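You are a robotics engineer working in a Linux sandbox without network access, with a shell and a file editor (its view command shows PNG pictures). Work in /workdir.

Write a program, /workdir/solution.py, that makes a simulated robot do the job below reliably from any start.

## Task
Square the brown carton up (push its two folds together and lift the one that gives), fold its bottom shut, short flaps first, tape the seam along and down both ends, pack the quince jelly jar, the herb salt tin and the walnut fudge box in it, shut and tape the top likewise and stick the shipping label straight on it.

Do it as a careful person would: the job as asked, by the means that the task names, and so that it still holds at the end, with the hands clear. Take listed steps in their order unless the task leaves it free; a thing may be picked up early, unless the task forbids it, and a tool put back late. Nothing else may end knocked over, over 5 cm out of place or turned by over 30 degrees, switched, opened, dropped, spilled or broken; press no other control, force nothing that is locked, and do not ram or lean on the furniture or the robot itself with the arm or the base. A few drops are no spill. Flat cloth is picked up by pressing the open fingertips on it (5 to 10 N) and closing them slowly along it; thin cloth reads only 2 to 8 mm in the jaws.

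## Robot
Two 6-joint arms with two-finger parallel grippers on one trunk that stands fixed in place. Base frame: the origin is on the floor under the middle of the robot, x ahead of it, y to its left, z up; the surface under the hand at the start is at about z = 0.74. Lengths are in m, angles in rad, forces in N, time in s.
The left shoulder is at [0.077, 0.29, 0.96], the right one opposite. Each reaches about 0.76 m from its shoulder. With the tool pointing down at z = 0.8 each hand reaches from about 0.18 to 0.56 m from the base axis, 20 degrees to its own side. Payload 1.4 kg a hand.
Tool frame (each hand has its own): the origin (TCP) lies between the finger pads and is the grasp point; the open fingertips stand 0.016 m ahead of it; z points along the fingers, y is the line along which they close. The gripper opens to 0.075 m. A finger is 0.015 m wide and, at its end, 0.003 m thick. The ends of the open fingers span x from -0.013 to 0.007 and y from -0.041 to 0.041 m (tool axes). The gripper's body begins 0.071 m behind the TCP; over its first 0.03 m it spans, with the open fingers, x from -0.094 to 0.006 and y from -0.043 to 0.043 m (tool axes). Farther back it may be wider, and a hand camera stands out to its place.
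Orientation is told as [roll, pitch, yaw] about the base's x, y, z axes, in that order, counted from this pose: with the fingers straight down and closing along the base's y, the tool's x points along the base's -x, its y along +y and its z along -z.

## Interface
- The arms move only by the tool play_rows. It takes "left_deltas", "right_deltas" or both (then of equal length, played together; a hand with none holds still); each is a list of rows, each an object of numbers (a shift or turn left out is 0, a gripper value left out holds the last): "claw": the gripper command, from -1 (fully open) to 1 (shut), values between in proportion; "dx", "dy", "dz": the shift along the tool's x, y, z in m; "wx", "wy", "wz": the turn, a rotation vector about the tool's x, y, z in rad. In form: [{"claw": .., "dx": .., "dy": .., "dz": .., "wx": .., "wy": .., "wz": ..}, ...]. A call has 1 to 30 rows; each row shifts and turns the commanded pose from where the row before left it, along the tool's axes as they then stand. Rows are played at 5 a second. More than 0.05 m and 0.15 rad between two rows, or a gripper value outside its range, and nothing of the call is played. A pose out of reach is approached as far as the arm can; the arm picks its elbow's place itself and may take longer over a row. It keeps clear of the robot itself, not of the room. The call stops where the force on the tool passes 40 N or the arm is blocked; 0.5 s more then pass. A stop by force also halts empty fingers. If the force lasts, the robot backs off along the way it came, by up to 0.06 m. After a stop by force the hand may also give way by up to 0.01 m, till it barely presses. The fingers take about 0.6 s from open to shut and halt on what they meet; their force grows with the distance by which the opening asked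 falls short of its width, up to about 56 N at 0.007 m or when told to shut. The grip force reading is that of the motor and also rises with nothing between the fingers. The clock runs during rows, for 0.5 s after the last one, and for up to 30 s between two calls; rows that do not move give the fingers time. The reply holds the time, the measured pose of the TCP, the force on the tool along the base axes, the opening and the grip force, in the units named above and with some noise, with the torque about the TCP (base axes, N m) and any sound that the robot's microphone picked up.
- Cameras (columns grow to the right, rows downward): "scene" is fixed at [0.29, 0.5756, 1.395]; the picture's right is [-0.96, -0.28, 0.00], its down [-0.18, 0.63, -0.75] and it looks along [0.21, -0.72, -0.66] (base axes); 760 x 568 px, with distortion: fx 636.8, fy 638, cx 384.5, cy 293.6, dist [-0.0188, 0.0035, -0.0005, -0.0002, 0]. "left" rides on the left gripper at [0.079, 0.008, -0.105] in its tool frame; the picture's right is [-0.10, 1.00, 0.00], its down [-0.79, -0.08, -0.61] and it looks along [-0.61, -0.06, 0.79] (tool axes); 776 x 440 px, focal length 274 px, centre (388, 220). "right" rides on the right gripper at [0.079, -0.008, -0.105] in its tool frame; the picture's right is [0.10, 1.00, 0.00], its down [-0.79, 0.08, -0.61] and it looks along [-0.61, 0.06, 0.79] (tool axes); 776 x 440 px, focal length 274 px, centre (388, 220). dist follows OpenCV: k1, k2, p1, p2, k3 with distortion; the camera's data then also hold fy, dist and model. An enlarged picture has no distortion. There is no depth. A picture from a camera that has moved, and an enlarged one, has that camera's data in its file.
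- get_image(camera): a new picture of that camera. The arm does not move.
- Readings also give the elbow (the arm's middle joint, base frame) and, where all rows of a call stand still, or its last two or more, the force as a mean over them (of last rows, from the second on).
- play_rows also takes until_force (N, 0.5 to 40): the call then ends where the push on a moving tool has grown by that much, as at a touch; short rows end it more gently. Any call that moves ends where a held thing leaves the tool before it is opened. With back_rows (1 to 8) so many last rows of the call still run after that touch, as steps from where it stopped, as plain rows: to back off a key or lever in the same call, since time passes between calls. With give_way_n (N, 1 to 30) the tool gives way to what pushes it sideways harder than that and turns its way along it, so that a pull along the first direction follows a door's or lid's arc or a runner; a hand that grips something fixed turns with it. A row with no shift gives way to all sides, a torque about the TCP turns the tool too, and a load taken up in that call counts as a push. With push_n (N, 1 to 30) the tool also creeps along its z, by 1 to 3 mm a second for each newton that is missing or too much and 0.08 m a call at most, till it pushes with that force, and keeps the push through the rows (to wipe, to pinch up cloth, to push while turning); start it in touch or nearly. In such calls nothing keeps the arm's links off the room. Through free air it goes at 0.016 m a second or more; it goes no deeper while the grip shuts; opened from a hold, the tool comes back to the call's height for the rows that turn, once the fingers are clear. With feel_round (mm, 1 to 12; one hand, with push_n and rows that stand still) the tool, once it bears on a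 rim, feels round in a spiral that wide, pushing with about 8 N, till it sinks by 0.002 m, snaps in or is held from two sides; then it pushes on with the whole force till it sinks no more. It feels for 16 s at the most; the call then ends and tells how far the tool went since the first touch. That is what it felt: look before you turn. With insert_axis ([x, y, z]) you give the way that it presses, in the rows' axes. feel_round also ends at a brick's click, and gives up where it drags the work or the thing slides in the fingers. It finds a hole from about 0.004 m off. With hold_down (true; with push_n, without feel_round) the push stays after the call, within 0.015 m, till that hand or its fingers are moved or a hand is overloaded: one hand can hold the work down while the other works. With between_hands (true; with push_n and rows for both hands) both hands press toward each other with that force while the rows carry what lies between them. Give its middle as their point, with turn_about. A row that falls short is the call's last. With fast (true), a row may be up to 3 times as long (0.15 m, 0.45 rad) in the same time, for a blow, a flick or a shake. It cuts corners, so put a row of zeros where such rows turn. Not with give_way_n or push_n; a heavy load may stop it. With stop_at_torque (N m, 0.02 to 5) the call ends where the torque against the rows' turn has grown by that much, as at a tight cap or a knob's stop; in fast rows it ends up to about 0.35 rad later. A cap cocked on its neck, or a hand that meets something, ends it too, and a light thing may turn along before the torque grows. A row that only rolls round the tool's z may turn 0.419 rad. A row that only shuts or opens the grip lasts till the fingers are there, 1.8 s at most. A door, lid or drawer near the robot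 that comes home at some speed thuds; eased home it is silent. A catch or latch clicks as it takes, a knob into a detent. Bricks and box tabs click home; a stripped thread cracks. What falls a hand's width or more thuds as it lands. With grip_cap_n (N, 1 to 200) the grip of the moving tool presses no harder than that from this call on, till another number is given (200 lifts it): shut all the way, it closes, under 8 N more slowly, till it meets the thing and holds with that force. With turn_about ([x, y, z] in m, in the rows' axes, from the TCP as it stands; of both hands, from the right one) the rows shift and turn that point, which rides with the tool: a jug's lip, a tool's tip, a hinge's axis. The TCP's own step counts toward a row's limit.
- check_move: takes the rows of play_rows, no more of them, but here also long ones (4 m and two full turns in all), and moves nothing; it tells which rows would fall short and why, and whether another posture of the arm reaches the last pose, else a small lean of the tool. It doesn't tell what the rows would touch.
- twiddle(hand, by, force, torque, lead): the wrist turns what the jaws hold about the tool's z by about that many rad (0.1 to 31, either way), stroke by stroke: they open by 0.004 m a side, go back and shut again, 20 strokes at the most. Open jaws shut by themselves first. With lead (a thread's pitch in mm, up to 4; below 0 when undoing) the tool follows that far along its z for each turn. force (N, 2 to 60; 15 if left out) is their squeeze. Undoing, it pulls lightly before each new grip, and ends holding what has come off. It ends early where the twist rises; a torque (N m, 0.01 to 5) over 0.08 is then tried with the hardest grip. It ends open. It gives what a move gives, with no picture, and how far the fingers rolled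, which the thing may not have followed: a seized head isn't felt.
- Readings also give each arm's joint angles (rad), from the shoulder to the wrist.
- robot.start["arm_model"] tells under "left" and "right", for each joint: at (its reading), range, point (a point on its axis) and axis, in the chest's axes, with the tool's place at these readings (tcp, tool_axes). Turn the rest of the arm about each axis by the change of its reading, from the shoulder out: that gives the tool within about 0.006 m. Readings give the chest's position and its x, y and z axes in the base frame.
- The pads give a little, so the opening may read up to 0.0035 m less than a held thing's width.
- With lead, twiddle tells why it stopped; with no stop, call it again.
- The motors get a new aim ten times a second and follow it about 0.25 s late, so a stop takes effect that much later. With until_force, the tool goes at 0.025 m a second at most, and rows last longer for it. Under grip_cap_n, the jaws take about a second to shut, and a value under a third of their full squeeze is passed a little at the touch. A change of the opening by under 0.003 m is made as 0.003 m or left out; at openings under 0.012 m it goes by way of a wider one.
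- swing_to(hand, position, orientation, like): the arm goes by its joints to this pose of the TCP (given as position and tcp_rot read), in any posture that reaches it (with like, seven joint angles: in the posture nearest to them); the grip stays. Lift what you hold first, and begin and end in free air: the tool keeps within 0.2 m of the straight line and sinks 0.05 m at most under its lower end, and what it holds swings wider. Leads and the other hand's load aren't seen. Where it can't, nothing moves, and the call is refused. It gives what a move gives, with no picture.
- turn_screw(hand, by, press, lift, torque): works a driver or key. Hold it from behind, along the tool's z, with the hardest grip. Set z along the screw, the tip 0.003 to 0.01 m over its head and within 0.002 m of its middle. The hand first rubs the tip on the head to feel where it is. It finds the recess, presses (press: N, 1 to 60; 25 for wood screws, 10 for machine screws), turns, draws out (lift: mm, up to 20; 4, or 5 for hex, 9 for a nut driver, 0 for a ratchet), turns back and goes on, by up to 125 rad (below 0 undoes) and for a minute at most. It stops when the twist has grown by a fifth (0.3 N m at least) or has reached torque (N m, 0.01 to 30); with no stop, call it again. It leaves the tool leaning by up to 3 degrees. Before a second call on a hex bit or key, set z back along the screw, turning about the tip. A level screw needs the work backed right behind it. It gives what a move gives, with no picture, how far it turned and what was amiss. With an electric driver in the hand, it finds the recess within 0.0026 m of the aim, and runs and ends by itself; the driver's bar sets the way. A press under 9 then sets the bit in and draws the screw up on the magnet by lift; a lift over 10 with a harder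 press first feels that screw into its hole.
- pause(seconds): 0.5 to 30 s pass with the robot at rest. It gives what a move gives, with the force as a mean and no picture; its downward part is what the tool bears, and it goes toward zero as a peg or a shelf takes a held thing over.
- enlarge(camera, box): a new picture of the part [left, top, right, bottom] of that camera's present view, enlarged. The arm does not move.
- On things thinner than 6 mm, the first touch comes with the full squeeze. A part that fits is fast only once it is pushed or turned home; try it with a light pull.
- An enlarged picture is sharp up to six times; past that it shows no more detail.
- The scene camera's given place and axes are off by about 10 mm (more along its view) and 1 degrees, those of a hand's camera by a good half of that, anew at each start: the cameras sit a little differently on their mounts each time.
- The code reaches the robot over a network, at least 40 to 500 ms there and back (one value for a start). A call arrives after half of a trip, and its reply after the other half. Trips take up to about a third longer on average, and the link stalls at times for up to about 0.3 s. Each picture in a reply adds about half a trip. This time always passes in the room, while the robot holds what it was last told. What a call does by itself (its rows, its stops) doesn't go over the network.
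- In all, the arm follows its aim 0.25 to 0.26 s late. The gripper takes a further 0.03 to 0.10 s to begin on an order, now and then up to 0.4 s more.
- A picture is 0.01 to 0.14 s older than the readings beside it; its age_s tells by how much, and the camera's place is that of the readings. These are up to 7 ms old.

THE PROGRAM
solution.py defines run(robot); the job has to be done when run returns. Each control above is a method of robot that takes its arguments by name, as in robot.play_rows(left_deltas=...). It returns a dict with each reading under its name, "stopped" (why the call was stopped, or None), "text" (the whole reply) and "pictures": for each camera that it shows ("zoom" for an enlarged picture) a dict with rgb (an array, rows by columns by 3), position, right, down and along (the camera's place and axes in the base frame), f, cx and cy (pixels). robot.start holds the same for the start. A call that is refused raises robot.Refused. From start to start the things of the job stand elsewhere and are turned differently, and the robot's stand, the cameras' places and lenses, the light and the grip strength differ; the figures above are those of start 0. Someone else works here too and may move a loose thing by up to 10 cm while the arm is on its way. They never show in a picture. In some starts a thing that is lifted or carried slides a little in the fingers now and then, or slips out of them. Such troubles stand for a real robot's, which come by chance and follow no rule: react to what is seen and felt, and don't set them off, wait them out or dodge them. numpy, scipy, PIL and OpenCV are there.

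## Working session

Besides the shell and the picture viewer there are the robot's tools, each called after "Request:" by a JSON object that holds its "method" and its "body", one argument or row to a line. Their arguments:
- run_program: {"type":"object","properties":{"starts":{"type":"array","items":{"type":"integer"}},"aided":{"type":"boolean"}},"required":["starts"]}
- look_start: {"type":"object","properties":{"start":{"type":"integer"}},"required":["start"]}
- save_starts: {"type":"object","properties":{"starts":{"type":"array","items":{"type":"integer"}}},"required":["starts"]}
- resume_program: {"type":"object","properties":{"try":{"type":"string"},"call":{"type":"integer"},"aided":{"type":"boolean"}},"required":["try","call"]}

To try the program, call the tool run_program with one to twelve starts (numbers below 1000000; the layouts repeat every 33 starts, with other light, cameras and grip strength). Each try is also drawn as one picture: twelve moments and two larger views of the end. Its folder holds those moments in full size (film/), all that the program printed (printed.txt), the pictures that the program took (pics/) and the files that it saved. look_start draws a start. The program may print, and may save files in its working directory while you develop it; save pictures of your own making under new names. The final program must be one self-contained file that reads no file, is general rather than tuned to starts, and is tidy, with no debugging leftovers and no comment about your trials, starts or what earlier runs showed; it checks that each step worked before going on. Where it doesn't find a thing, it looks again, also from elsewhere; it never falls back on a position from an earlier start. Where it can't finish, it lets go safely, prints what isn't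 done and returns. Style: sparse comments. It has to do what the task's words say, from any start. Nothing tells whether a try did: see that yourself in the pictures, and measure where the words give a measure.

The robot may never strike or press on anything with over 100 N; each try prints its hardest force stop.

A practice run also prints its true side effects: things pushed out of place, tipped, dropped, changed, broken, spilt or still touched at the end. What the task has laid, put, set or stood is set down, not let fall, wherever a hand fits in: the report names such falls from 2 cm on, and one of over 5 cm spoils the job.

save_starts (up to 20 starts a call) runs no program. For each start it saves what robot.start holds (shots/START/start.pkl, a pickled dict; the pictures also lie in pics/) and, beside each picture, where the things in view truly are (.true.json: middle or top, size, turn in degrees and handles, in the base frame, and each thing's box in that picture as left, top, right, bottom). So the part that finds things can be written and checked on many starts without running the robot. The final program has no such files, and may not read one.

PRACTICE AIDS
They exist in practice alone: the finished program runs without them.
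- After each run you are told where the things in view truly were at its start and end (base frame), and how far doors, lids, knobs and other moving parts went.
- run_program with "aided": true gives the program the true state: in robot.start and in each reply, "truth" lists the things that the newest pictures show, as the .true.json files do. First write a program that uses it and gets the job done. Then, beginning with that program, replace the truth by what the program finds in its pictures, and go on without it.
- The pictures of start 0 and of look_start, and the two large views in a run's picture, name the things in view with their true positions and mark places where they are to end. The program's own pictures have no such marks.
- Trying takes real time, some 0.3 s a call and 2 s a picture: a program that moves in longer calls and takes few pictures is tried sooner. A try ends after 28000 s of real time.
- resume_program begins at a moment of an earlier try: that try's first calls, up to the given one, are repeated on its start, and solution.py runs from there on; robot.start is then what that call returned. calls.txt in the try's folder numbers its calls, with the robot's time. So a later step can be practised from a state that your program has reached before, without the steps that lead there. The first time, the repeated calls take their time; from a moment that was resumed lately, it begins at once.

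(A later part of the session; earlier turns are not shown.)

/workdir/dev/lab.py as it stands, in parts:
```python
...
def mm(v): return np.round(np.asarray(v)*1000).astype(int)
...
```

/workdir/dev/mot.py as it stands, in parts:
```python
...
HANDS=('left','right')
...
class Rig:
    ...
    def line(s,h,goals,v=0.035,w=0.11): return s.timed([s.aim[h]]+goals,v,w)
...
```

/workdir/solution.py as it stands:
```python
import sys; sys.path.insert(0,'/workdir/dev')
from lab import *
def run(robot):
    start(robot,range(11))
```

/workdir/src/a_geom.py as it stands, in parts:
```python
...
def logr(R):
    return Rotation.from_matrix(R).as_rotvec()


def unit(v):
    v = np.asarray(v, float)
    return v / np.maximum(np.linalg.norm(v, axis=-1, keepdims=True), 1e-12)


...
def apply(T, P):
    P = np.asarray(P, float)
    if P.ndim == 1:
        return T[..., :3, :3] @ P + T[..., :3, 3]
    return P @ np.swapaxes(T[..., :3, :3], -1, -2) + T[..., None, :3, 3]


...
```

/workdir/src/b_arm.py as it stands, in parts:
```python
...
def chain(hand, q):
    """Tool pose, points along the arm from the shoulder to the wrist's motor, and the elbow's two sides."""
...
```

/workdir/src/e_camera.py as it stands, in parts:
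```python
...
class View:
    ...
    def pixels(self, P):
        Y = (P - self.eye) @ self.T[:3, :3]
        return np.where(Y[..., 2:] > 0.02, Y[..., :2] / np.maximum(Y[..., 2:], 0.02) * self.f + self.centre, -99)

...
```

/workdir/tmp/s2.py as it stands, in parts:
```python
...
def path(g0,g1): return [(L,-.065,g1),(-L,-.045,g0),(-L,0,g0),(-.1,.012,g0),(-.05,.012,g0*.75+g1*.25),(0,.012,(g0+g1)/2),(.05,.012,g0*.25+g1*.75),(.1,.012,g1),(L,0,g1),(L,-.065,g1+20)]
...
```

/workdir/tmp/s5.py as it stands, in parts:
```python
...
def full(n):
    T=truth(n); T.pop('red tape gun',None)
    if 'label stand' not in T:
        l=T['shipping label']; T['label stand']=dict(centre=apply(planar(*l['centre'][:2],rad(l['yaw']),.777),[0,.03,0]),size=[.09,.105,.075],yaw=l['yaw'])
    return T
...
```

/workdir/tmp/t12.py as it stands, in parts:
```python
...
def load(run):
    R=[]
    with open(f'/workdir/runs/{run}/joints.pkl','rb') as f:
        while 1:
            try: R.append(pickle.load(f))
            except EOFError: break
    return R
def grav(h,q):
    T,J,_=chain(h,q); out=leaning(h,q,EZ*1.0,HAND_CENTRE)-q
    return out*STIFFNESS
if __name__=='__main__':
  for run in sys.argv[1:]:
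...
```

View /workdir/tmp/m.png

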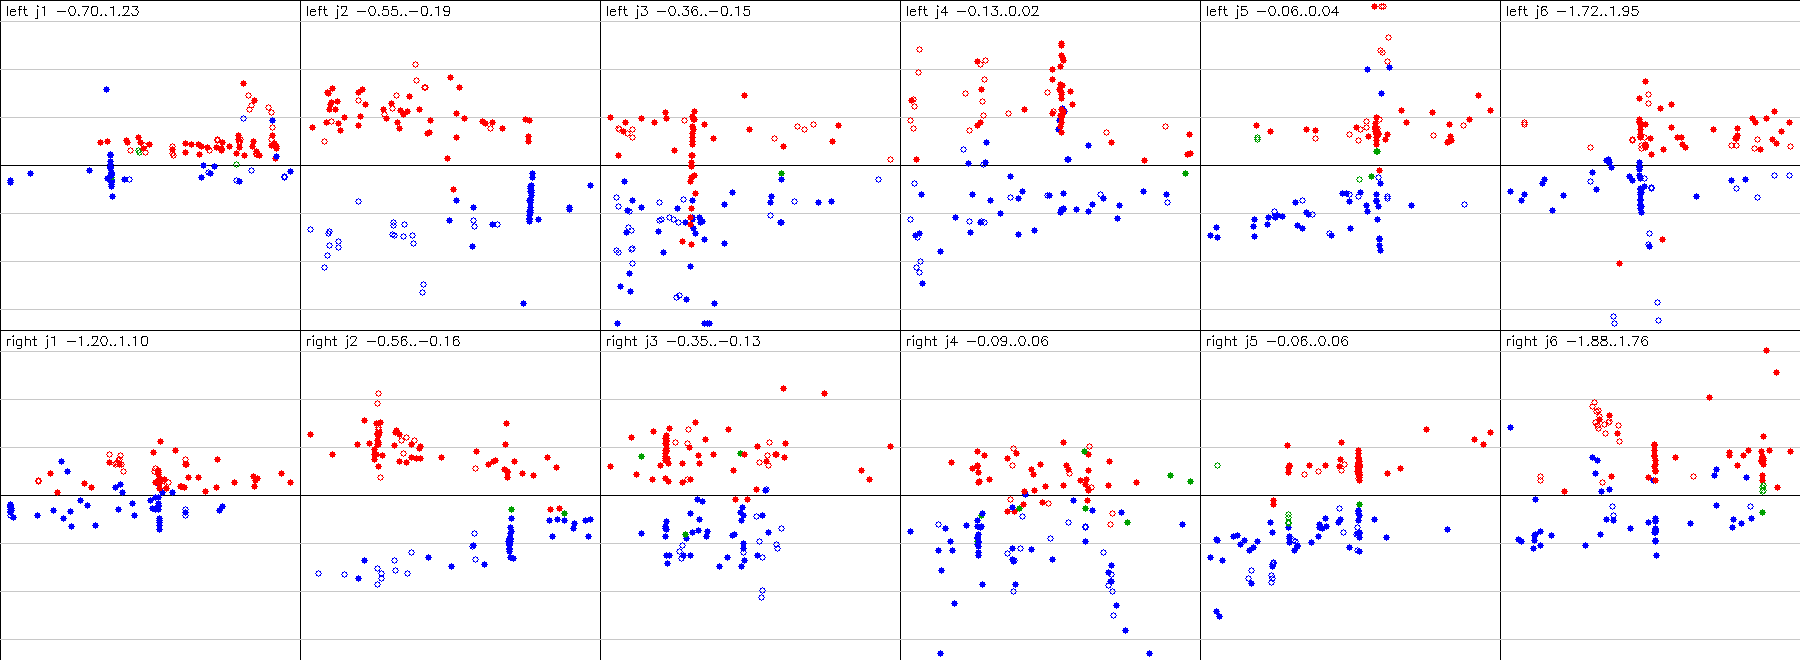

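```bash
cd /workdir; cat > tmp/t14.py <<'E'
import sys; sys.path.insert(0,'/workdir/tmp')
from t12 import *
R=load(sys.argv[1])
for h in HANDS:
    q0=ik(h,REST[h])[0]
    for r in R:
        if r['hand']==h and np.abs(r['aim']-q0).max()<.06 and r['rows']<30:
            C=fk(h,r['cmd']); T=fk(h,r['read']); 
            print(h[0],r['n'],r['rows'],mm(r['cmd']-r['read']),r['lag'].round(0),'| less fr',mm(r['cmd']-r['read']-r['lag']*FRICTION),'xyz',mm(fk(h,r['cmd']-r['lag']*FRICTION)[:3,3]-T[:3,3]),mm(logr(fk(h,r['cmd']-r['lag']*FRICTION)[:3,:3]@T[:3,:3].T)))
E
python tmp/t14.py 079_start0 | awk 'NR<=45 || NR%4==0' | cut -c1-170; sed -n 1,5p runs/079_start0/calls.txt | cut -c1-600
```

```text
l 89 21 [ -6  -3  -7  32 -33  18] [-1. -1.  1.  1. -1.  1.] | less fr [ -1  16 -23  20 -22   9] xyz [ 1 -4  1] [-24  12   0]
l 123 21 [ -7  -9  -5  34 -36  18] [-1. -1.  1.  1. -1.  1.] | less fr [ -2  10 -21  22 -25   9] xyz [ 0 -4  2] [-26  10  -1]
l 157 21 [ -7 -14   4  28 -31  17] [-1. -1.  1.  1. -1.  1.] | less fr [ -2   5 -12  16 -20   8] xyz [-1 -3  1] [-22   8   0]
l 191 21 [ -3 -14   0  30 -31  18] [-1. -1.  1.  1. -1.  1.] | less fr [  2   5 -16  18 -20   9] xyz [-1 -4  2] [-22   6  -3]
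l 220 12 [ -3 -15   1  29  -2   1] [-1. -1.  1.  1.  1. -1.] | less fr [  2   4 -15  17 -13  10] xyz [-1 -3  2] [-16   6   1]
l 287 20 [ 31 -58 -29  31  40  28] [-1. -1. -1.  1. -1.  1.] | less fr [ 36 -39 -13  19  51  19] xyz [-5 -3 14] [ 39 -32   2]
l 380 13 [ -6 -12   9  20 -15 -10] [-1. -1.  1.  1. -1. -1.] | less fr [-1  7 -7  8 -4 -1] xyz [0 0 0] [-4  8 -2]
l 454 14 [ -8 -13   8  18  11 -14] [-1. -1.  1.  1.  1. -1.] | less fr [-3  6 -8  6  0 -5] xyz [1 1 0] [ 3  5 -1]
l 469 11 [ -5 -19  19  14  16 -12] [-1. -1.  1.  1.  1. -1.] | less fr [ 0  0  3  2  5 -3] xyz [-1  1 -1] [5 5 0]
l 482 10 [ -4  19 -26  22 -15 -17] [-1.  1. -1.  1. -1. -1.] | less fr [  1   0 -10  10  -4  -8] xyz [-1 -1  3] [  0   0 -10]
l 500 18 [ -3 -18 -15  16  17  12] [-1. -1. -1.  1.  1.  1.] | less fr [2 1 1 4 6 3] xyz [-1  0 -1] [5 7 4]
l 509 11 [-13 -11   4  20  12 -18] [-1. -1.  1.  1.  1. -1.] | less fr [ -8   8 -12   8   1  -9] xyz [1 3 1] [4 5 0]
l 530 16 [ -5 -16 -23  20   9 -10] [-1. -1. -1.  1.  1. -1.] | less fr [ 0  3 -7  8 -2 -1] xyz [0 0 1] [-2  5 -2]
l 534 1 [ -4 -15 -22  21   8 -10] [-1. -1. -1.  1.  1. -1.] | less fr [ 1  4 -6  9 -3 -1] xyz [-1 -1  0] [-2  7 -3]
l 567 23 [ -9 -20  19 -18 -23  11] [-1. -1.  1. -1. -1.  1.] | less fr [ -4  -1   3  -6 -12   2] xyz [ 1 -1  0] [-12  -4   1]
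l 577 17 [ -3 -18  12  20  13  15] [-1. -1.  1.  1.  1.  1.] | less fr [ 2  1 -4  8  2  6] xyz [-1 -1  0] [-1  5  4]
l 600 12 [ -3 -22  15 -12  15 -16] [-1. -1.  1. -1.  1. -1.] | less fr [ 2 -3 -1  0  4 -7] xyz [0 1 1] [ 7 -4 -6]
l 610 12 [ -4 -19  10  21  16 -15] [-1. -1.  1.  1.  1. -1.] | less fr [ 1  0 -6  9  5 -6] xyz [-1  1  1] [ 7  3 -3]
l 633 12 [ -3 -23  22 -18  14 -20] [-1. -1.  1. -1.  1. -1.] | less fr [  2  -4   6  -6   3 -11] xyz [0 0 0] [  7  -4 -10]
l 643 16 [ -7 -23  13  23  15 -18] [-1. -1.  1.  1.  1. -1.] | less fr [-2 -4 -3 11  4 -9] xyz [-2  2  1] [ 7  5 -4]
l 766 20 [ -8 -21   0  33  14 -10] [-1. -1.  1.  1.  1. -1.] | less fr [ -3  -2 -16  21   3  -1] xyz [-2  1  4] [3 3 4]
l 783 12 [ -1 -15 -42  41  16  -6] [-1. -1. -1.  1.  1. -1.] | less fr [  4   4 -26  29   5   3] xyz [-2  0  5] [3 7 2]
l 785 4 [ -1 -13 -42  36  15  -2] [-1. -1. -1.  1.  1. -1.] | less fr [  4   6 -26  24   4   7] xyz [ 0 -1  5] [1 3 5]
l 786 4 [ -1 -14 -40  34  15  -4] [-1. -1. -1.  1.  1. -1.] | less fr [  4   5 -24  22   4   5] xyz [ 0 -1  5] [1 3 3]
l 788 4 [ 0 10 -5  2  6 -1] [-1.  1.  1. -1.  1. -1.] | less fr [  5  -9 -21  14  -1   8] xyz [ 0 -2  8] [ -5 -16   2]
l 857 20 [ -1 -10 -25  50  16  -1] [-1. -1.  1.  1.  1. -1.] | less fr [  4   9 -41  38   5   8] xyz [-1 -1  8] [1 6 6]
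l 878 4 [  3  -6 -31  45  11   0] [-1. -1.  1.  1.  1. -1.] | less fr [  8  13 -47  33   0   9] xyz [ 2 -3  9] [-4 -2  1]
l 879 4 [  3  -6 -32  45  11   0] [-1. -1.  1.  1.  1. -1.] | less fr [  8  13 -48  33   0   9] xyz [ 2 -3  9] [-4 -2  1]
l 881 4 [  4  12 -12   2   6   0] [-1.  1.  1. -1.  1. -1.] | less fr [  9  -7 -28  14  -1   9] xyz [ 1 -3 10] [ -5 -21  -2]
l 927 14 [ -4  -9 -22  46  14  13] [-1. -1.  1.  1.  1.  1.] | less fr [  1  10 -38  34   3   4] xyz [0 0 7] [1 6 3]
l 954 17 [  1 -15 -18  45 -12  19] [-1. -1.  1.  1. -1.  1.] | less fr [  6   4 -34  33  -1  10] xyz [-1 -3  7] [-5  3  2]
l 984 15 [  0 -11 -25  51  16  -4] [-1. -1.  1.  1.  1. -1.] | less fr [  5   8 -41  39   5   5] xyz [-1 -1  8] [3 6 2]
l 1023 10 [  4  -5 -33  44  10  -2] [-1. -1.  1.  1.  1. -1.] | less fr [  9  14 -49  32  -1   7] xyz [ 3 -3  9] [-4 -4 -3]
r 224 9 [  6 -26  28 -37  14   6] [-1. -1.  1. -1.  1. -1.] | less fr [ 11  -7  12 -25   3  15] xyz [3 3 0] [  4 -21  -4]
r 291 9 [ -5   7  15 -13  -7  19] [-1.  1.  1. -1. -1.  1.] | less fr [  0 -12  -1  -1   4  10] xyz [0 0 4] [  1 -14 -10]
r 311 9 [-11 -10   7 -11   7  14] [-1. -1.  1. -1.  1.  1.] | less fr [-6  9 -9  1 -4  5] xyz [ 2 -1  0] [ 6  1 -9]
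r 349 15 [  5  10 -25  -9  12  21] [ 1.  1. -1. -1.  1.  1.] | less fr [ 0 -9 -9  3  1 12] xyz [0 0 5] [  4 -15 -11]
r 352 14 [  9  10 -28  -8  17 -14] [ 1.  1. -1. -1.  1. -1.] | less fr [  4  -9 -12   4   6  -5] xyz [1 0 6] [ -7 -18   5]
r 389 23 [ 10 -21  17 -13  13 -11] [ 1. -1.  1. -1.  1. -1.] | less fr [ 5 -2  1 -1  2 -2] xyz [0 1 0] [-2 -2  6]
r 399 15 [  6 -20  14  18 -11  16] [ 1. -1.  1.  1. -1.  1.] | less fr [ 1 -1 -2  6  0  7] xyz [-1  0  0] [ 3  4 -6]
r 500 18 [  7 -19  24   5   8 -11] [ 1. -1.  1.  1.  1. -1.] | less fr [ 2  0  8 -7 -3 -2] xyz [ 0  1 -2] [1 0 5]
r 506 21 [  6 -18 -13 -20   8 -16] [ 1. -1. -1. -1.  1. -1.] | less fr [ 1  1  3 -8 -3 -7] xyz [ 1  1 -1] [ 0 -4  9]
r 512 6 [ -1 -15 -14 -24  -7 -10] [-1. -1. -1. -1. -1. -1.] | less fr [  4   4   2 -12   4  -1] xyz [ 3  1 -1] [-4 -7  3]
r 530 16 [  9 -18  19  12  18 -11] [ 1. -1.  1.  1.  1. -1.] | less fr [ 4  1  3  0  7 -2] xyz [ 0  0 -1] [-8  3  3]
r 586 10 [ -4 -22  18 -17  12 -15] [-1. -1.  1. -1.  1. -1.] | less fr [ 1 -3  2 -5  1 -6] xyz [0 0 1] [-3 -6  6]
r 683 9 [ -6 -20 -14  12  12  16] [-1. -1. -1.  1.  1.  1.] | less fr [-1 -1  2  0  1  7] xyz [0 0 0] [ 2  0 -8]
r 936 23 [  7 -16  19 -19  13 -11] [ 1. -1.  1. -1.  1. -1.] | less fr [ 2  3  3 -8  2 -2] xyz [ 1  0 -1] [-2 -2  3]
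r 1003 18 [-10 -19  19   5   6   6] [-1. -1.  1.  1.  1.  1.] | less fr [-5  0  3 -7 -5 -3] xyz [ 1 -1  0] [ 3 -4  0]
1 0.1 s enlarge
2 3.5 s play_rows
3 7.0 s play_rows
4 7.2 s get_image
5 11.3 s play_rows
```

```bash
cd /workdir; cat > tmp/t15.py <<'E'
import sys; sys.path.insert(0,'/workdir/tmp')
from t12 import *
R=load(sys.argv[1]); h=sys.argv[2]
for r in R:
    if r['hand']==h and any(int(a)<=r['n']<=int(b) for a,b in zip(sys.argv[3::2],sys.argv[4::2])):
        q=r['cmd']; m=np.minimum(q-LOW,HIGH-q)
        print(r['n'],r['rows'],r['who'],'q',q.round(2),f'm{m.argmin()+1} {m.min():.2f}','ex',mm(q-r['read']-r['give']-r['lag']*FRICTION),'d',mm(gap(fk(h,q),fk(h,r['read']))),r['push'].round(0))
E
python tmp/t15.py 079_start0 left 38 93 708 770 | cut -c1-190
```

```text
59 23 travel.play q [ 1.14  1.    1.2   0.42  2.03 -0.45] m2 1.05 ex [  3   1 -42  27  -2  11] d [14 25] [0. 0. 0.]
63 4 move.play q [ 1.1   1.04  1.2   0.38  1.99 -0.48] m2 1.02 ex [  5   2 -38  21 -10  13] d [13 33] [0. 0. 0.]
64 6 move.play q [ 1.09  1.08  1.19  0.35  1.99 -0.49] m2 0.98 ex [  2  12 -39  18 -11  16] d [11 30] [0. 0. 0.]
65 4 press.play q [ 1.09  1.1   1.2   0.37  1.97 -0.48] m2 0.96 ex [  3   9 -32  21  -9  16] d [19 49] [ 1.  0. -3.]
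68 4 move.play q [ 1.13  1.    1.24  0.41  2.02 -0.45] m2 1.06 ex [  4 -19 -46  38 -12   8] d [26 28] [0. 0. 0.]
69 6 move.play q [ 1.1   1.08  1.19  0.35  1.99 -0.48] m2 0.98 ex [  1   8 -36  16 -18  12] d [12 35] [0. 0. 0.]
70 4 press.play q [ 1.09  1.1   1.2   0.37  1.97 -0.48] m2 0.96 ex [  2   8 -35  24 -11  15] d [18 49] [ 1.  0. -3.]
73 4 press.play q [ 1.08  1.14  1.22  0.4   1.95 -0.47] m2 0.92 ex [  2   4 -22  13  -7  16] d [ 48 119] [ 2.  0. -8.]
86 4 press.play q [ 1.1   1.08  1.19  0.35  1.99 -0.48] m2 0.98 ex [  6  -3 -18  13 -28  19] d [12 46] [0. 0. 0.]
87 4 move.play q [ 1.16  0.94  1.25  0.46  2.04 -0.41] m5 1.07 ex [  6 -11 -50  39   0  11] d [24 24] [0. 0. 0.]
89 21 travel.play q [-0.01 -0.13  1.72  1.11  1.6   0.  ] m4 0.42 ex [ -1  16 -23  20 -22   9] d [ 8 44] [0. 0. 0.]
93 17 travel.play q [ 1.13  1.05  1.12  0.47  2.04 -0.43] m2 1.01 ex [  4   8 -50  31  -1  11] d [14 24] [0. 0. 0.]
708 21 travel.play q [0.89 0.74 1.1  0.52 1.66 0.04] m4 1.02 ex [  7   6 -12  19   9   0] d [ 8 36] [0. 0. 0.]
712 3 move.play q [0.89 0.75 1.23 0.38 1.66 0.04] m4 1.15 ex [  5   1  -1 -12   3   2] d [14 17] [0. 0. 0.]
713 2 settle.play q [0.89 0.75 1.23 0.37 1.67 0.06] m4 1.17 ex [  4  -1  -1 -12   2   3] d [13 11] [0. 0. 0.]
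714 16 hold_shut.play q [0.9  0.89 1.41 0.39 1.66 0.06] m4 1.15 ex [ 1  7 -1 -8  3 -3] d [113 307] [ -0.  -0. -11.]
728 4 press.play q [0.9  0.93 1.44 0.48 1.66 0.06] m4 1.06 ex [ 0 10 -2 -4  5 -4] d [162 462] [ -0.  -0. -17.]
743 4 press.play q [0.9  0.8  1.35 0.21 1.67 0.06] m2 1.26 ex [  2   1  -3 -12  -9  -3] d [14  9] [0. 0. 0.]
744 3 move.play q [0.89 0.73 1.26 0.32 1.66 0.06] m4 1.21 ex [  2 -22   2  10 -10  -5] d [26 34] [0. 0. 0.]
745 12 travel.play q [0.51 1.02 0.99 0.57 0.77 0.55] m5 0.73 ex [  4  -1  -8  10 -14   2] d [ 8 38] [0. 0. 0.]
746 5 move.play q [0.52 1.07 1.09 0.49 0.81 0.53] m5 0.78 ex [ 4 -7  4 -5 15 -5] d [33 73] [-0. -0. -3.]
747 4 press.play q [0.52 1.16 1.14 0.57 0.98 0.48] m2 0.90 ex [  5  -2  -6  12  35 -13] d [119 322] [ -0.  -0. -15.]
764 4 press.play q [0.52 1.05 1.07 0.47 0.77 0.55] m5 0.73 ex [  7 -10  -7  18  30 -14] d [12 28] [0. 0. 0.]
765 3 move.play q [0.51 0.97 0.98 0.59 0.77 0.54] m5 0.73 ex [  3 -13 -16  34  26 -15] d [22 28] [0. 0. 0.]
766 20 travel.play q [-0.01 -0.13  1.72  1.11  1.63 -0.02] m4 0.42 ex [ -3  -2 -16  21   3  -1] d [11 21] [0. 0. 0.]
```

```bash
cd /workdir; cat > tmp/t16.py <<'E'
import sys; sys.path.insert(0,'/workdir/tmp')
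from t12 import *
def gt(h,q):
    T,J,_=chain(h,q); return grav(h,q)
if __name__=='__main__':
  R=load(sys.argv[1]); W,Hh=1500,130; img=np.full((8*Hh,W,3),255,np.uint8); N=R[-1]['n']
  for a,h in enumerate(HANDS):
    S=[r for r in R if r['hand']==h and not r['push'].any() and r['weight']==0 and r['rows']<30 and ('travel' in r['who'])]
    for k in range(4):
        y0=(a*4+k)*Hh+Hh//2
        for v in(-10,0,10): cv2.line(img,(0,y0-v*5),(W,y0-v*5),(200,200,200) if v else(0,0,0))
        cv2.putText(img,h+' '+['x','y','z','rot/3'][k],(3,y0-40),0,.5,(0,0,0))
    for r in S:
        g=grav(h,r['read']); fr=FRICTION*1; fr[1]=.062*abs(g[1]); C=fk(h,r['cmd']-r['lag']*fr); T=fk(h,r['read']); x=int(r['n']/N*(W-10))
        for k in range(3): cv2.circle(img,(x,int((a*4+k)*Hh+Hh/2-np.clip((C-T)[k,3]*1e3,-13,13)*5)),3,(0,0,0),-1)
        for k,col in enumerate(((0,0,255),(0,160,0),(255,0,0))): cv2.circle(img,(x,int((a*4+3)*Hh+Hh/2-np.clip(logr(C[:3,:3]@T[:3,:3].T)[k]*333,-13,13)*5)),2,col,-1)
  for n in range(0,N,50): cv2.putText(img,str(n),(int(n/N*(W-10)),4*Hh+5),0,.4,(0,0,200))
  cv2.imwrite('/workdir/tmp/m.png',img)
E
python tmp/t16.py 079_start0
```

```text
(no output)
```

View /workdir/tmp/m.png

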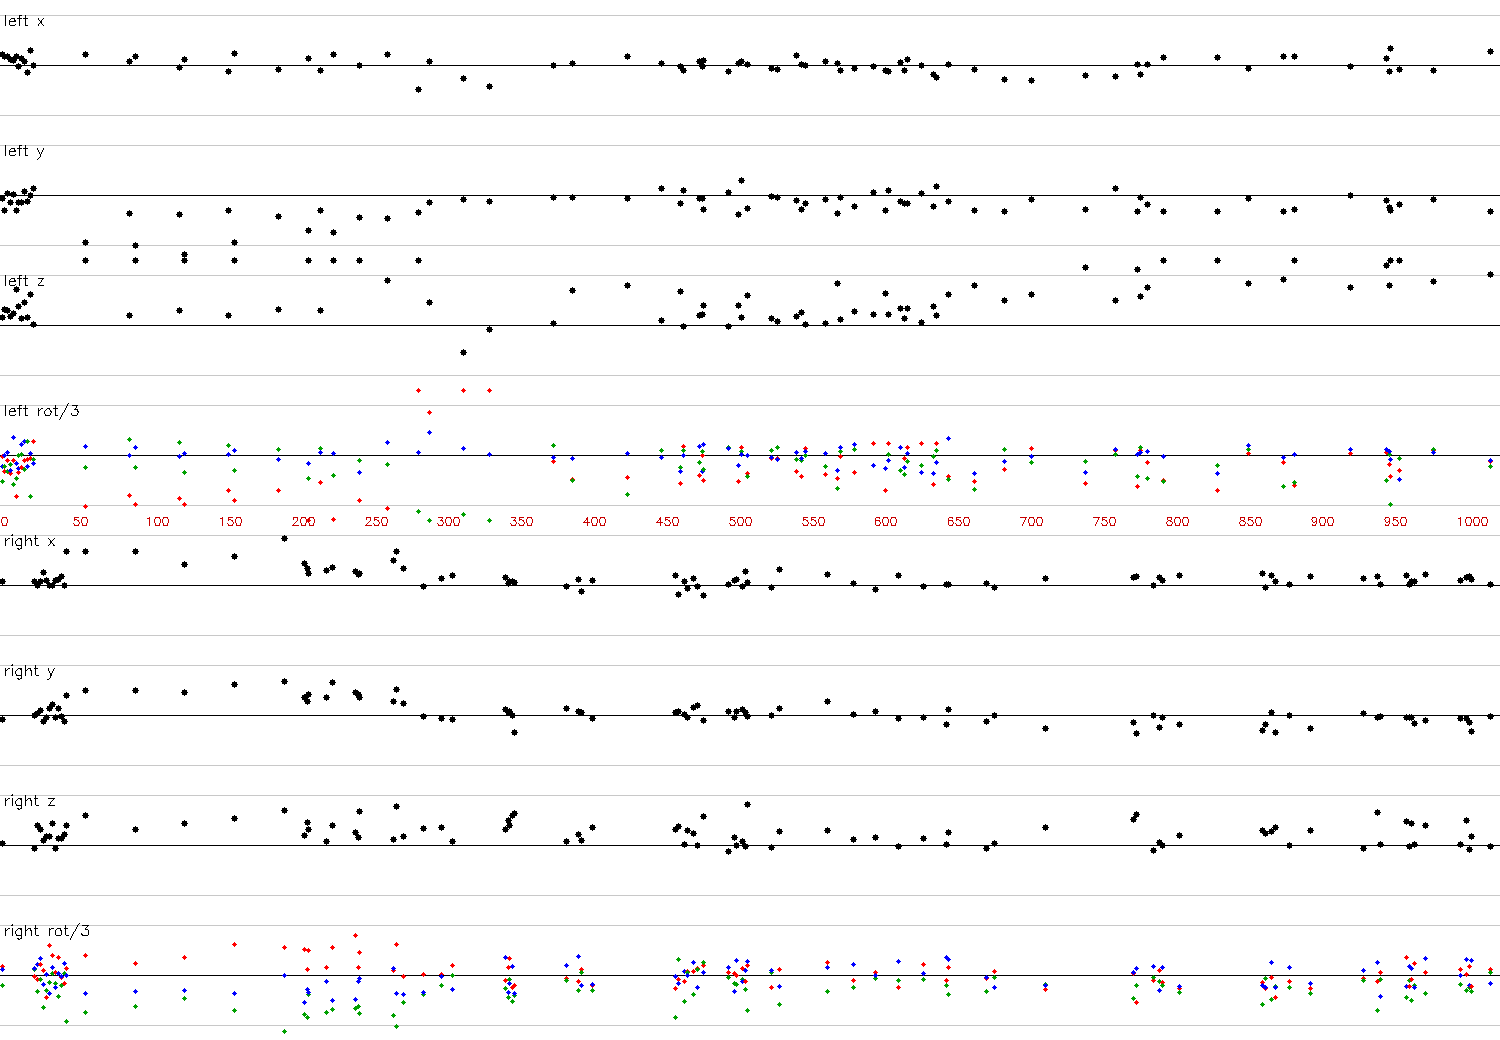

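```bash
cd /workdir; cat > tmp/t17.py <<'E'
import sys; sys.path.insert(0,'/workdir/tmp')
from t12 import *
R=load(sys.argv[1]); win=list(zip(map(int,sys.argv[2::2]),map(int,sys.argv[3::2])))
for h in HANDS:
    S=[r for r in R if r['hand']==h and not r['push'].any() and r['weight']==0 and r['rows']<30 and ('travel' in r['who'] or 'settle' in r['who']) and any(a<=r['n']<=b for a,b in win)]
    ex=np.array([r['cmd']-r['read'] for r in S]); lag=np.array([r['lag'] for r in S]); G=np.array([grav(h,r['read']) for r in S]); print(h,len(S))
    for j in range(6):
        m=abs(lag[:,j])>.99; s=lag[m,j]; g=G[m,j]; A=np.c_[s,s*abs(g),g]; w=np.ones(m.sum())
        for _ in range(5):
            c=np.linalg.lstsq(A*w[:,None],ex[m,j]*w,rcond=1e-4)[0]; res=ex[m,j]-A@c; w=1/np.sqrt(1+(res/.005)**2)
        print(f' j{j+1} n={m.sum()} a={c[0]*1e3:.1f} b={c[1]*1e3:.0f} sag={c[2]*1e3:.0f} mad {1.48*np.median(abs(res))*1e3:.1f} sd {res.std()*1e3:.1f}  old sd {(ex[m,j]-s*FRICTION[j]).std()*1e3:.1f}')
E
python tmp/t17.py 079_start0 1 44 380 720; grep -n "swing_to" -B3 -A6 dev/mot.py | head -40; grep -n "swing" dev/dry.py
```

```text
left 61
 j1 n=58 a=6.3 b=0 sag=0 mad 3.6 sd 2.9  old sd 3.2
 j2 n=61 a=7.2 b=38 sag=8 mad 3.9 sd 4.1  old sd 5.4
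 j3 n=60 a=1.4 b=54 sag=8 mad 5.9 sd 5.6  old sd 6.0
 j4 n=60 a=12.7 b=101 sag=-4 mad 4.2 sd 5.3  old sd 9.1
 j5 n=58 a=13.9 b=142 sag=92 mad 2.7 sd 3.5  old sd 8.0
 j6 n=61 a=12.2 b=-633 sag=360 mad 4.3 sd 4.2  old sd 5.1
right 44
 j1 n=44 a=5.6 b=0 sag=0 mad 2.1 sd 2.6  old sd 2.7
 j2 n=43 a=2.4 b=49 sag=11 mad 4.9 sd 4.0  old sd 6.9
 j3 n=43 a=22.3 b=-19 sag=-3 mad 6.7 sd 7.1  old sd 7.2
 j4 n=39 a=6.4 b=133 sag=28 mad 6.4 sd 6.6  old sd 6.8
 j5 n=42 a=10.7 b=147 sag=65 mad 3.4 sd 3.6  old sd 6.2
 j6 n=44 a=14.6 b=-575 sag=329 mad 5.6 sd 4.9  old sd 6.8
89-        return s.timed([fk(h,qa+(qb-qa)*t) for t in np.linspace(0,1,30)],v,w)
90-    def home(s,h,T):
91-        C=fk(h,ik(h,T)[0]-s.off[h])
92:        s.call('swing_to',hand=h,position=C[:3,3].tolist(),orientation=Rotation.from_matrix(C[:3,:3]@DOWN).as_euler('xyz').tolist())
93-        s.sync(h); s.cmd[h]=C; s.aim[h]=T
94-    def press(s,n=4,claws={},**forces): return s.play({h:[s.aim[h]]*n for h in forces},claws,forces=forces)
95-    def move(s,v=0.035,w=0.11,claws={},opt={},forces={},**goals):
96-        paths={h:s.line(h,g if isinstance(g,list) else [g],v,w) for h,g in goals.items()}
97-        for h,p in paths.items():
98-            m=[ik(h,T)[1] for T in p]
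27:    def swing_to(s,hand,position,orientation): s.T[hand]=pose(rpy(orientation),position); s.t+=2; return s.reply()
```

```bash
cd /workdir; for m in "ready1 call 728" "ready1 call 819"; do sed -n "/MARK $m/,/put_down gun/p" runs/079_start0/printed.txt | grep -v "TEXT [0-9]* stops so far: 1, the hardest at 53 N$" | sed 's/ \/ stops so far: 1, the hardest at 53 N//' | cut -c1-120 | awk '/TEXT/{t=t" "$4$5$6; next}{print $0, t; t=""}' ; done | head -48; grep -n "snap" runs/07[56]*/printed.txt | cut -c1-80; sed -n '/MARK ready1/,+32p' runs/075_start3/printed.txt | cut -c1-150
```

```text
MARK ready1 call 728 
   729 [-135.  -58.   84.    0.    0.] at [-136   -1  -57] w 21.6 F [-6. -3. -6.]  
   730 [-120.5  -58.    84.     1.5    0. ] at [-119   -1  -58] w 21.6 F [-6. -3. -4.]  
   731 [-120.5  -58.    84.     5.5    0.5] at [-121   -2  -57] w 21.6 F [-11.  -4.  -5.]   rip
   732 [-120.5  -40.    84.     5.5    0.8] at [-121   -1  -42] w 21.6 F [-5. -1. -7.]   snap,rip
   733 [-120.5  -24.    84.     5.5    0.8] at [-121   -2  -27] w 21.6 F [-6. -0. -8.]   rip
   734 [-120.5   -8.    84.     5.5    0.8] at [-121   -2   -9] w 21.6 F [-4.  0. -7.]   rip
   735 [-120.5   -8.    84.     1.5    0.5] at [-117   -1   -8] w 21.6 F [-2.  0. -6.]  
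   736 [-118.5    6.    84.     1.5    0.3] at [-112   -1    5] w 21.6 F [-0.  0. -6.]  
   737 [-110.     9.    83.     1.5   -0.5] at [-97  -5  13] w 21.6 F [-5. -2. -1.]  
   738 [-110.     8.4   82.     2.7   -5. ] at [-88  -5  14] w 21.6 F [-3. -2.  5.]   rip
   739 [-110.     9.    82.     1.    -0.5] at [-87  -3  12] w 21.6 F [-1. -0. -3.]  
   740 [-97.  13.  80.   1.   0.] at [-81  -1  12] w 21.6 F [-5. -2. -1.]  
   741 [-97.   12.   80.    0.5  -6. ] at [-83  -3  14] w 21.6 F [-2. -3.  4.]  
   742 [-60.   12.   68.    0.5  -6. ] at [-56  -1  13] w 21.6 F [-3. -2.  3.]   rip
   748 [ 0.  12.  56.   0.5 -6. ] at [ 7 -3 12] w 21.6 F [-1. -4.  3.]   rip
   749 [50.  12.  48.   0.5 -6. ] at [52 -5 12] w 21.6 F [-1.  0.  4.]   rip
   750 [98.  12.  43.   0.5 -6. ] at [98 -3 12] w 21.6 F [-2.  3. -1.]   rip
   751 [100.   12.   42.    0.5  -2. ] at [102  -2  11] w 21.6 F [-2.  2. -1.]  
   752 [110.    8.4  42.    0.   -1.5] at [113  -2   6] w 21.6 F [-1.  2. -4.]  
   753 [110.    8.4  42.   -1.8  -5. ] at [115  -3   5] w 21.6 F [-0.  1. -1.]  
   754 [111.   9.  41.   0.  -1.] at [116   0   3] w 21.6 F [-2.  2. -3.]  
   755 [121.5   3.   39.    0.   -0.3] at [124   1   0] w 21.6 F [-1. -1. -1.]  
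   756 [120.5  -9.   36.   -1.   -0.3] at [121   5 -16] w 21.6 F [ 1. -1. -2.]  
   757 [120.5  -9.   36.   -5.5  -0.5] at [123   2 -14] w 21.6 F [ 5. -0. -1.]   rip
   758 [120.5 -26.   31.   -5.5  -0.8] at [122   4 -35] w 21.6 F [ 6.  0. -2.]   rip
   759 [120.5 -42.   30.   -5.5  -0.8] at [122   1 -48] w 21.6 F [ 5.  1. -1.]   rip
   760 [120.5 -56.   30.   -5.5  -0.8] at [122   2 -60] w 21.6 F [ 5. -0.  0.]   snap,rip
   761 [120.5 -56.   38.   -4.5  -0.3] at [122  -2 -53] w 21.6 F [ 7. -3. -5.]   snap,rip
   762 [120.5 -56.   38.    0.    0. ] at [119   1 -54] w 21.6 F [ 2. -3. -6.]  
   763 [145.5 -56.   38.    0.    0. ] at [146  -2 -55] w 21.6 F [-3.  3. -4.]  
[773 1347s] put_down gun at [ 350 -666] moved [0 2] err [-6.  -0.1] 0.3 tilt 0 1  snap
MARK ready1 call 819 
   820 [-135.  -58.   84.    0.    0.] at [-134    1  -60] w 21.6 F [-6. -3. -5.]  
   821 [-120.5  -58.    84.     1.5    0. ] at [-119    0  -59] w 21.6 F [-7. -3. -4.]  
   822 [-120.5  -58.    84.     5.5    0.5] at [-123   -1  -58] w 21.6 F [-10.  -2.  -4.]   rip
   823 [-120.5  -40.    84.     5.5    0.8] at [-122   -2  -41] w 21.6 F [-6. -1. -8.]   snap,rip
   824 [-120.5  -24.    84.     5.5    0.8] at [-123   -3  -25] w 21.6 F [-5. -1. -7.]   rip
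   825 [-120.5   -8.    84.     5.5    0.8] at [-122   -3   -8] w 21.6 F [-5.  0. -7.]   rip
   826 [-120.5   -8.    84.     1.5    0.5] at [-118   -2   -8] w 21.6 F [-2.  0. -8.]  
   827 [-118.5    6.    84.     1.5    0.3] at [-113   -3    6] w 21.6 F [-1. -0. -6.]  
   828 [-110.     9.    83.     1.5   -0.5] at [-96  -6  13] w 21.6 F [-4. -3. -1.]  
   829 [-110.     8.4   82.     2.7   -5. ] at [-86  -6  15] w 21.6 F [-5. -3.  4.]   rip
   830 [-110.     9.    82.     1.    -0.5] at [-85  -4  13] w 21.6 F [ 0. -0. -3.]  
   831 [-97.  13.  80.   1.   0.] at [-80  -2  13] w 21.6 F [-4. -4. -2.]  
   832 [-97.   12.   80.    0.5  -6. ] at [-84  -4  15] w 21.6 F [-4. -2.  5.]  
   833 [-60.   12.   68.    0.5  -6. ] at [-54   1  14] w 21.6 F [-3. -2.  4.]   rip
   839 [ 0.  12.  56.   0.5 -6. ] at [ 6 -4 13] w 21.6 F [-2. -3.  2.]   rip
runs/075_start3/printed.txt:57:  TEXT 328 heard: snap
runs/075_start3/printed.txt:104:  TEXT 607 heard: rip, snap, rip
runs/075_start3/printed.txt:112:  TEXT 619 heard: snap, rip, snap
runs/076_start7/printed.txt:188:  TEXT 764 heard: snap
```

```bash
cd /workdir; ls runs/079_start0/pics | awk -F_ '$1>=772 && $1<=784' | grep png | tr '\n' ' '; ls runs/079_start0/pics | tail -3; ls runs/079_start0/*.pkl | grep tape; cat tmp/mont.py
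```

```text
993_right.png
995_left.json
995_left.png
runs/079_start0/tape_474_21_-100.pkl
runs/079_start0/tape_479_6_-10.pkl
runs/079_start0/tape_482_6_-15.pkl
runs/079_start0/tape_777_21_-100.pkl
runs/079_start0/tape_780_6_-10.pkl
runs/079_start0/tape_783_6_-15.pkl
runs/079_start0/tape_871_21_-100.pkl
runs/079_start0/tape_876_6_-10.pkl
runs/079_start0/tape_876_6_-15.pkl
runs/079_start0/tape_945_21_-100.pkl
runs/079_start0/tape_948_6_-10.pkl
runs/079_start0/tape_948_6_-15.pkl
import sys,cv2,numpy as np
def mont(files,cols,out,scale=1.0):
    ims=[cv2.imread(f) if isinstance(f,str) else f for f in files]
    ims=[cv2.resize(i,None,fx=scale,fy=scale,interpolation=cv2.INTER_AREA if scale<1 else cv2.INTER_CUBIC) for i in ims]
    h=max(i.shape[0] for i in ims); w=max(i.shape[1] for i in ims)
    rows=(len(ims)+cols-1)//cols
    M=np.zeros((rows*h,cols*w,3),np.uint8)
    for k,i in enumerate(ims):
        M[k//cols*h:k//cols*h+i.shape[0],k%cols*w:k%cols*w+i.shape[1]]=i
        if isinstance(files[k],str): cv2.putText(M,'/'.join(files[k].split('/')[-3:])[-30:],(k%cols*w+3,k//cols*h+12),0,0.4,(0,255,255),1)
    cv2.imwrite(out,M)
if __name__=='__main__':
    mont(sys.argv[4:],int(sys.argv[2]),sys.argv[1],float(sys.argv[3]))
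```

```bash
cd /workdir; cat > tmp/t18.py <<'E'
import sys; sys.path.insert(0,'/workdir/dev')
from lab import *
ims=[]
for f in sys.argv[1:]:
    views,F,lengths,c=pickle.load(open(f,'rb'))
    v=max(views,key=lambda v:unit(v.eye-F[:3,3])@F[:3,2])
    big=len(lengths)>10
    u,w=np.meshgrid(np.arange(-.13,.13,.0005) if big else np.arange(-.045,.095,.0005)*(1 if lengths[0]<-.012 else -1),np.arange(-.085,.085,.0005))
    px=v.pixels(apply(F,np.stack([u,w,0*u],-1))).astype(np.float32)
    im=cv2.remap(v.rgb,px[...,0],px[...,1],cv2.INTER_LINEAR)[...,::-1]
    ims.append(np.clip(im*1.7,0,255).astype(np.uint8))
rows=[np.hstack(ims[i:i+3]) for i in range(0,len(ims),3)]
cv2.imwrite('/workdir/tmp/m.png',np.vstack(rows))
E
r=runs/079_start0; python tmp/t18.py $r/tape_474* $r/tape_479* $r/tape_482* $r/tape_777* $r/tape_780* $r/tape_783*
```

```text
(no output)
```

View /workdir/tmp/m.png

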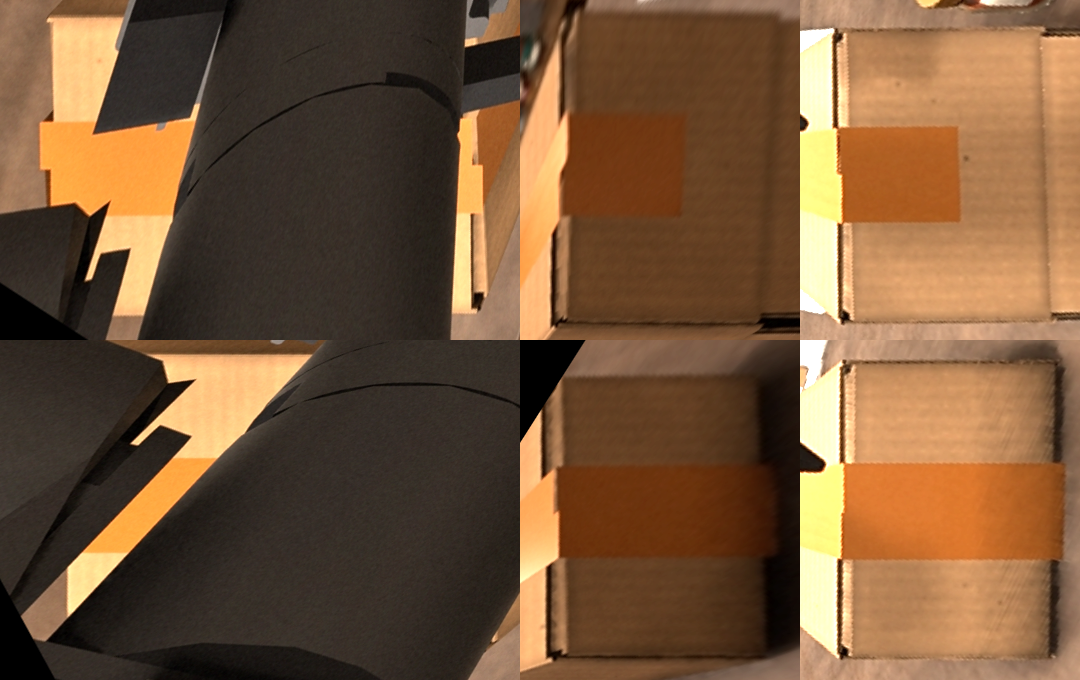

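```bash
cd /workdir; r=runs/079_start0/pics; ls $r | grep png | awk -F_ '$1>=270 && $1<=352' | tr '\n' ' '; python tmp/t15.py 079_start0 left 336 346 | cut -c1-190;  python tmp/t15.py 079_start0 right 276 283 | cut -c1-190
```

```text
272_zoom.png 273_left.png 274_right.png 284_scene.png 287_zoom.png 288_left.png 289_right.png 291_zoom.png 292_left.png 293_right.png 295_right.png 306_scene.png 308_scene.png 317_zoom.png 318_left.png 319_right.png 321_zoom.png 322_left.png 323_right.png 333_scene.png 335_scene.png 341_zoom.png 342_left.png 343_right.png 345_zoom.png 346_left.png 347_right.png 336 15 travel.play q [0.95 0.6  1.05 0.72 1.7  0.08] m4 0.82 ex [ 29  11   1   6  64 -25] d [13 85] [0. 0. 0.]
340 3 move.play q [0.95 0.54 1.23 0.56 1.7  0.08] m4 0.97 ex [ 26  -2   4 -26  60 -19] d [10 76] [0. 0. 0.]
341 2 settle.play q [0.97 0.54 1.23 0.54 1.76 0.08] m4 1.00 ex [ 24   4  -3 -11  64 -20] d [ 8 75] [0. 0. 0.]
342 2 settle.play q [0.93 0.58 1.19 0.59 1.77 0.06] m4 0.95 ex [ 24   8 -10   9  59 -24] d [ 6 78] [0. 0. 0.]
343 16 hold_shut.play q [0.94 0.68 1.46 0.54 1.76 0.07] m4 0.99 ex [  8  44   8 -58   6  12] d [112 290] [ -0.  -0. -11.]
277 5 travel.play q [ 0.25  0.13  1.69  0.96  1.42 -0.46] m4 0.57 ex [  8  -2  -3 -15  11  17] d [ 5 38] [0. 0. 0.]
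278 2 settle.play q [ 0.26  0.13  1.66  0.95  1.43 -0.44] m4 0.59 ex [ 10  -2  -7 -12   2  20] d [19 67] [0. 0. 0.]
279 2 settle.play q [ 0.26  0.13  1.65  0.99  1.4  -0.44] m4 0.55 ex [  8   3 -11 -14  -4  13] d [17 46] [0. 0. 0.]
280 7 move.play q [ 0.28  0.27  1.86  0.72  1.43 -0.42] m4 0.82 ex [  0  57  29 -32 -19  -1] d [ 45 108] [-0. -0. -2.]
```

```bash
cd /workdir; r=runs/079_start0/pics; python tmp/mont.py tmp/m.png 3 0.62 $r/284_scene.png $r/306_scene.png $r/308_scene.png $r/346_left.png $r/347_right.png $r/345_zoom.png
```

```text
(no output)
```

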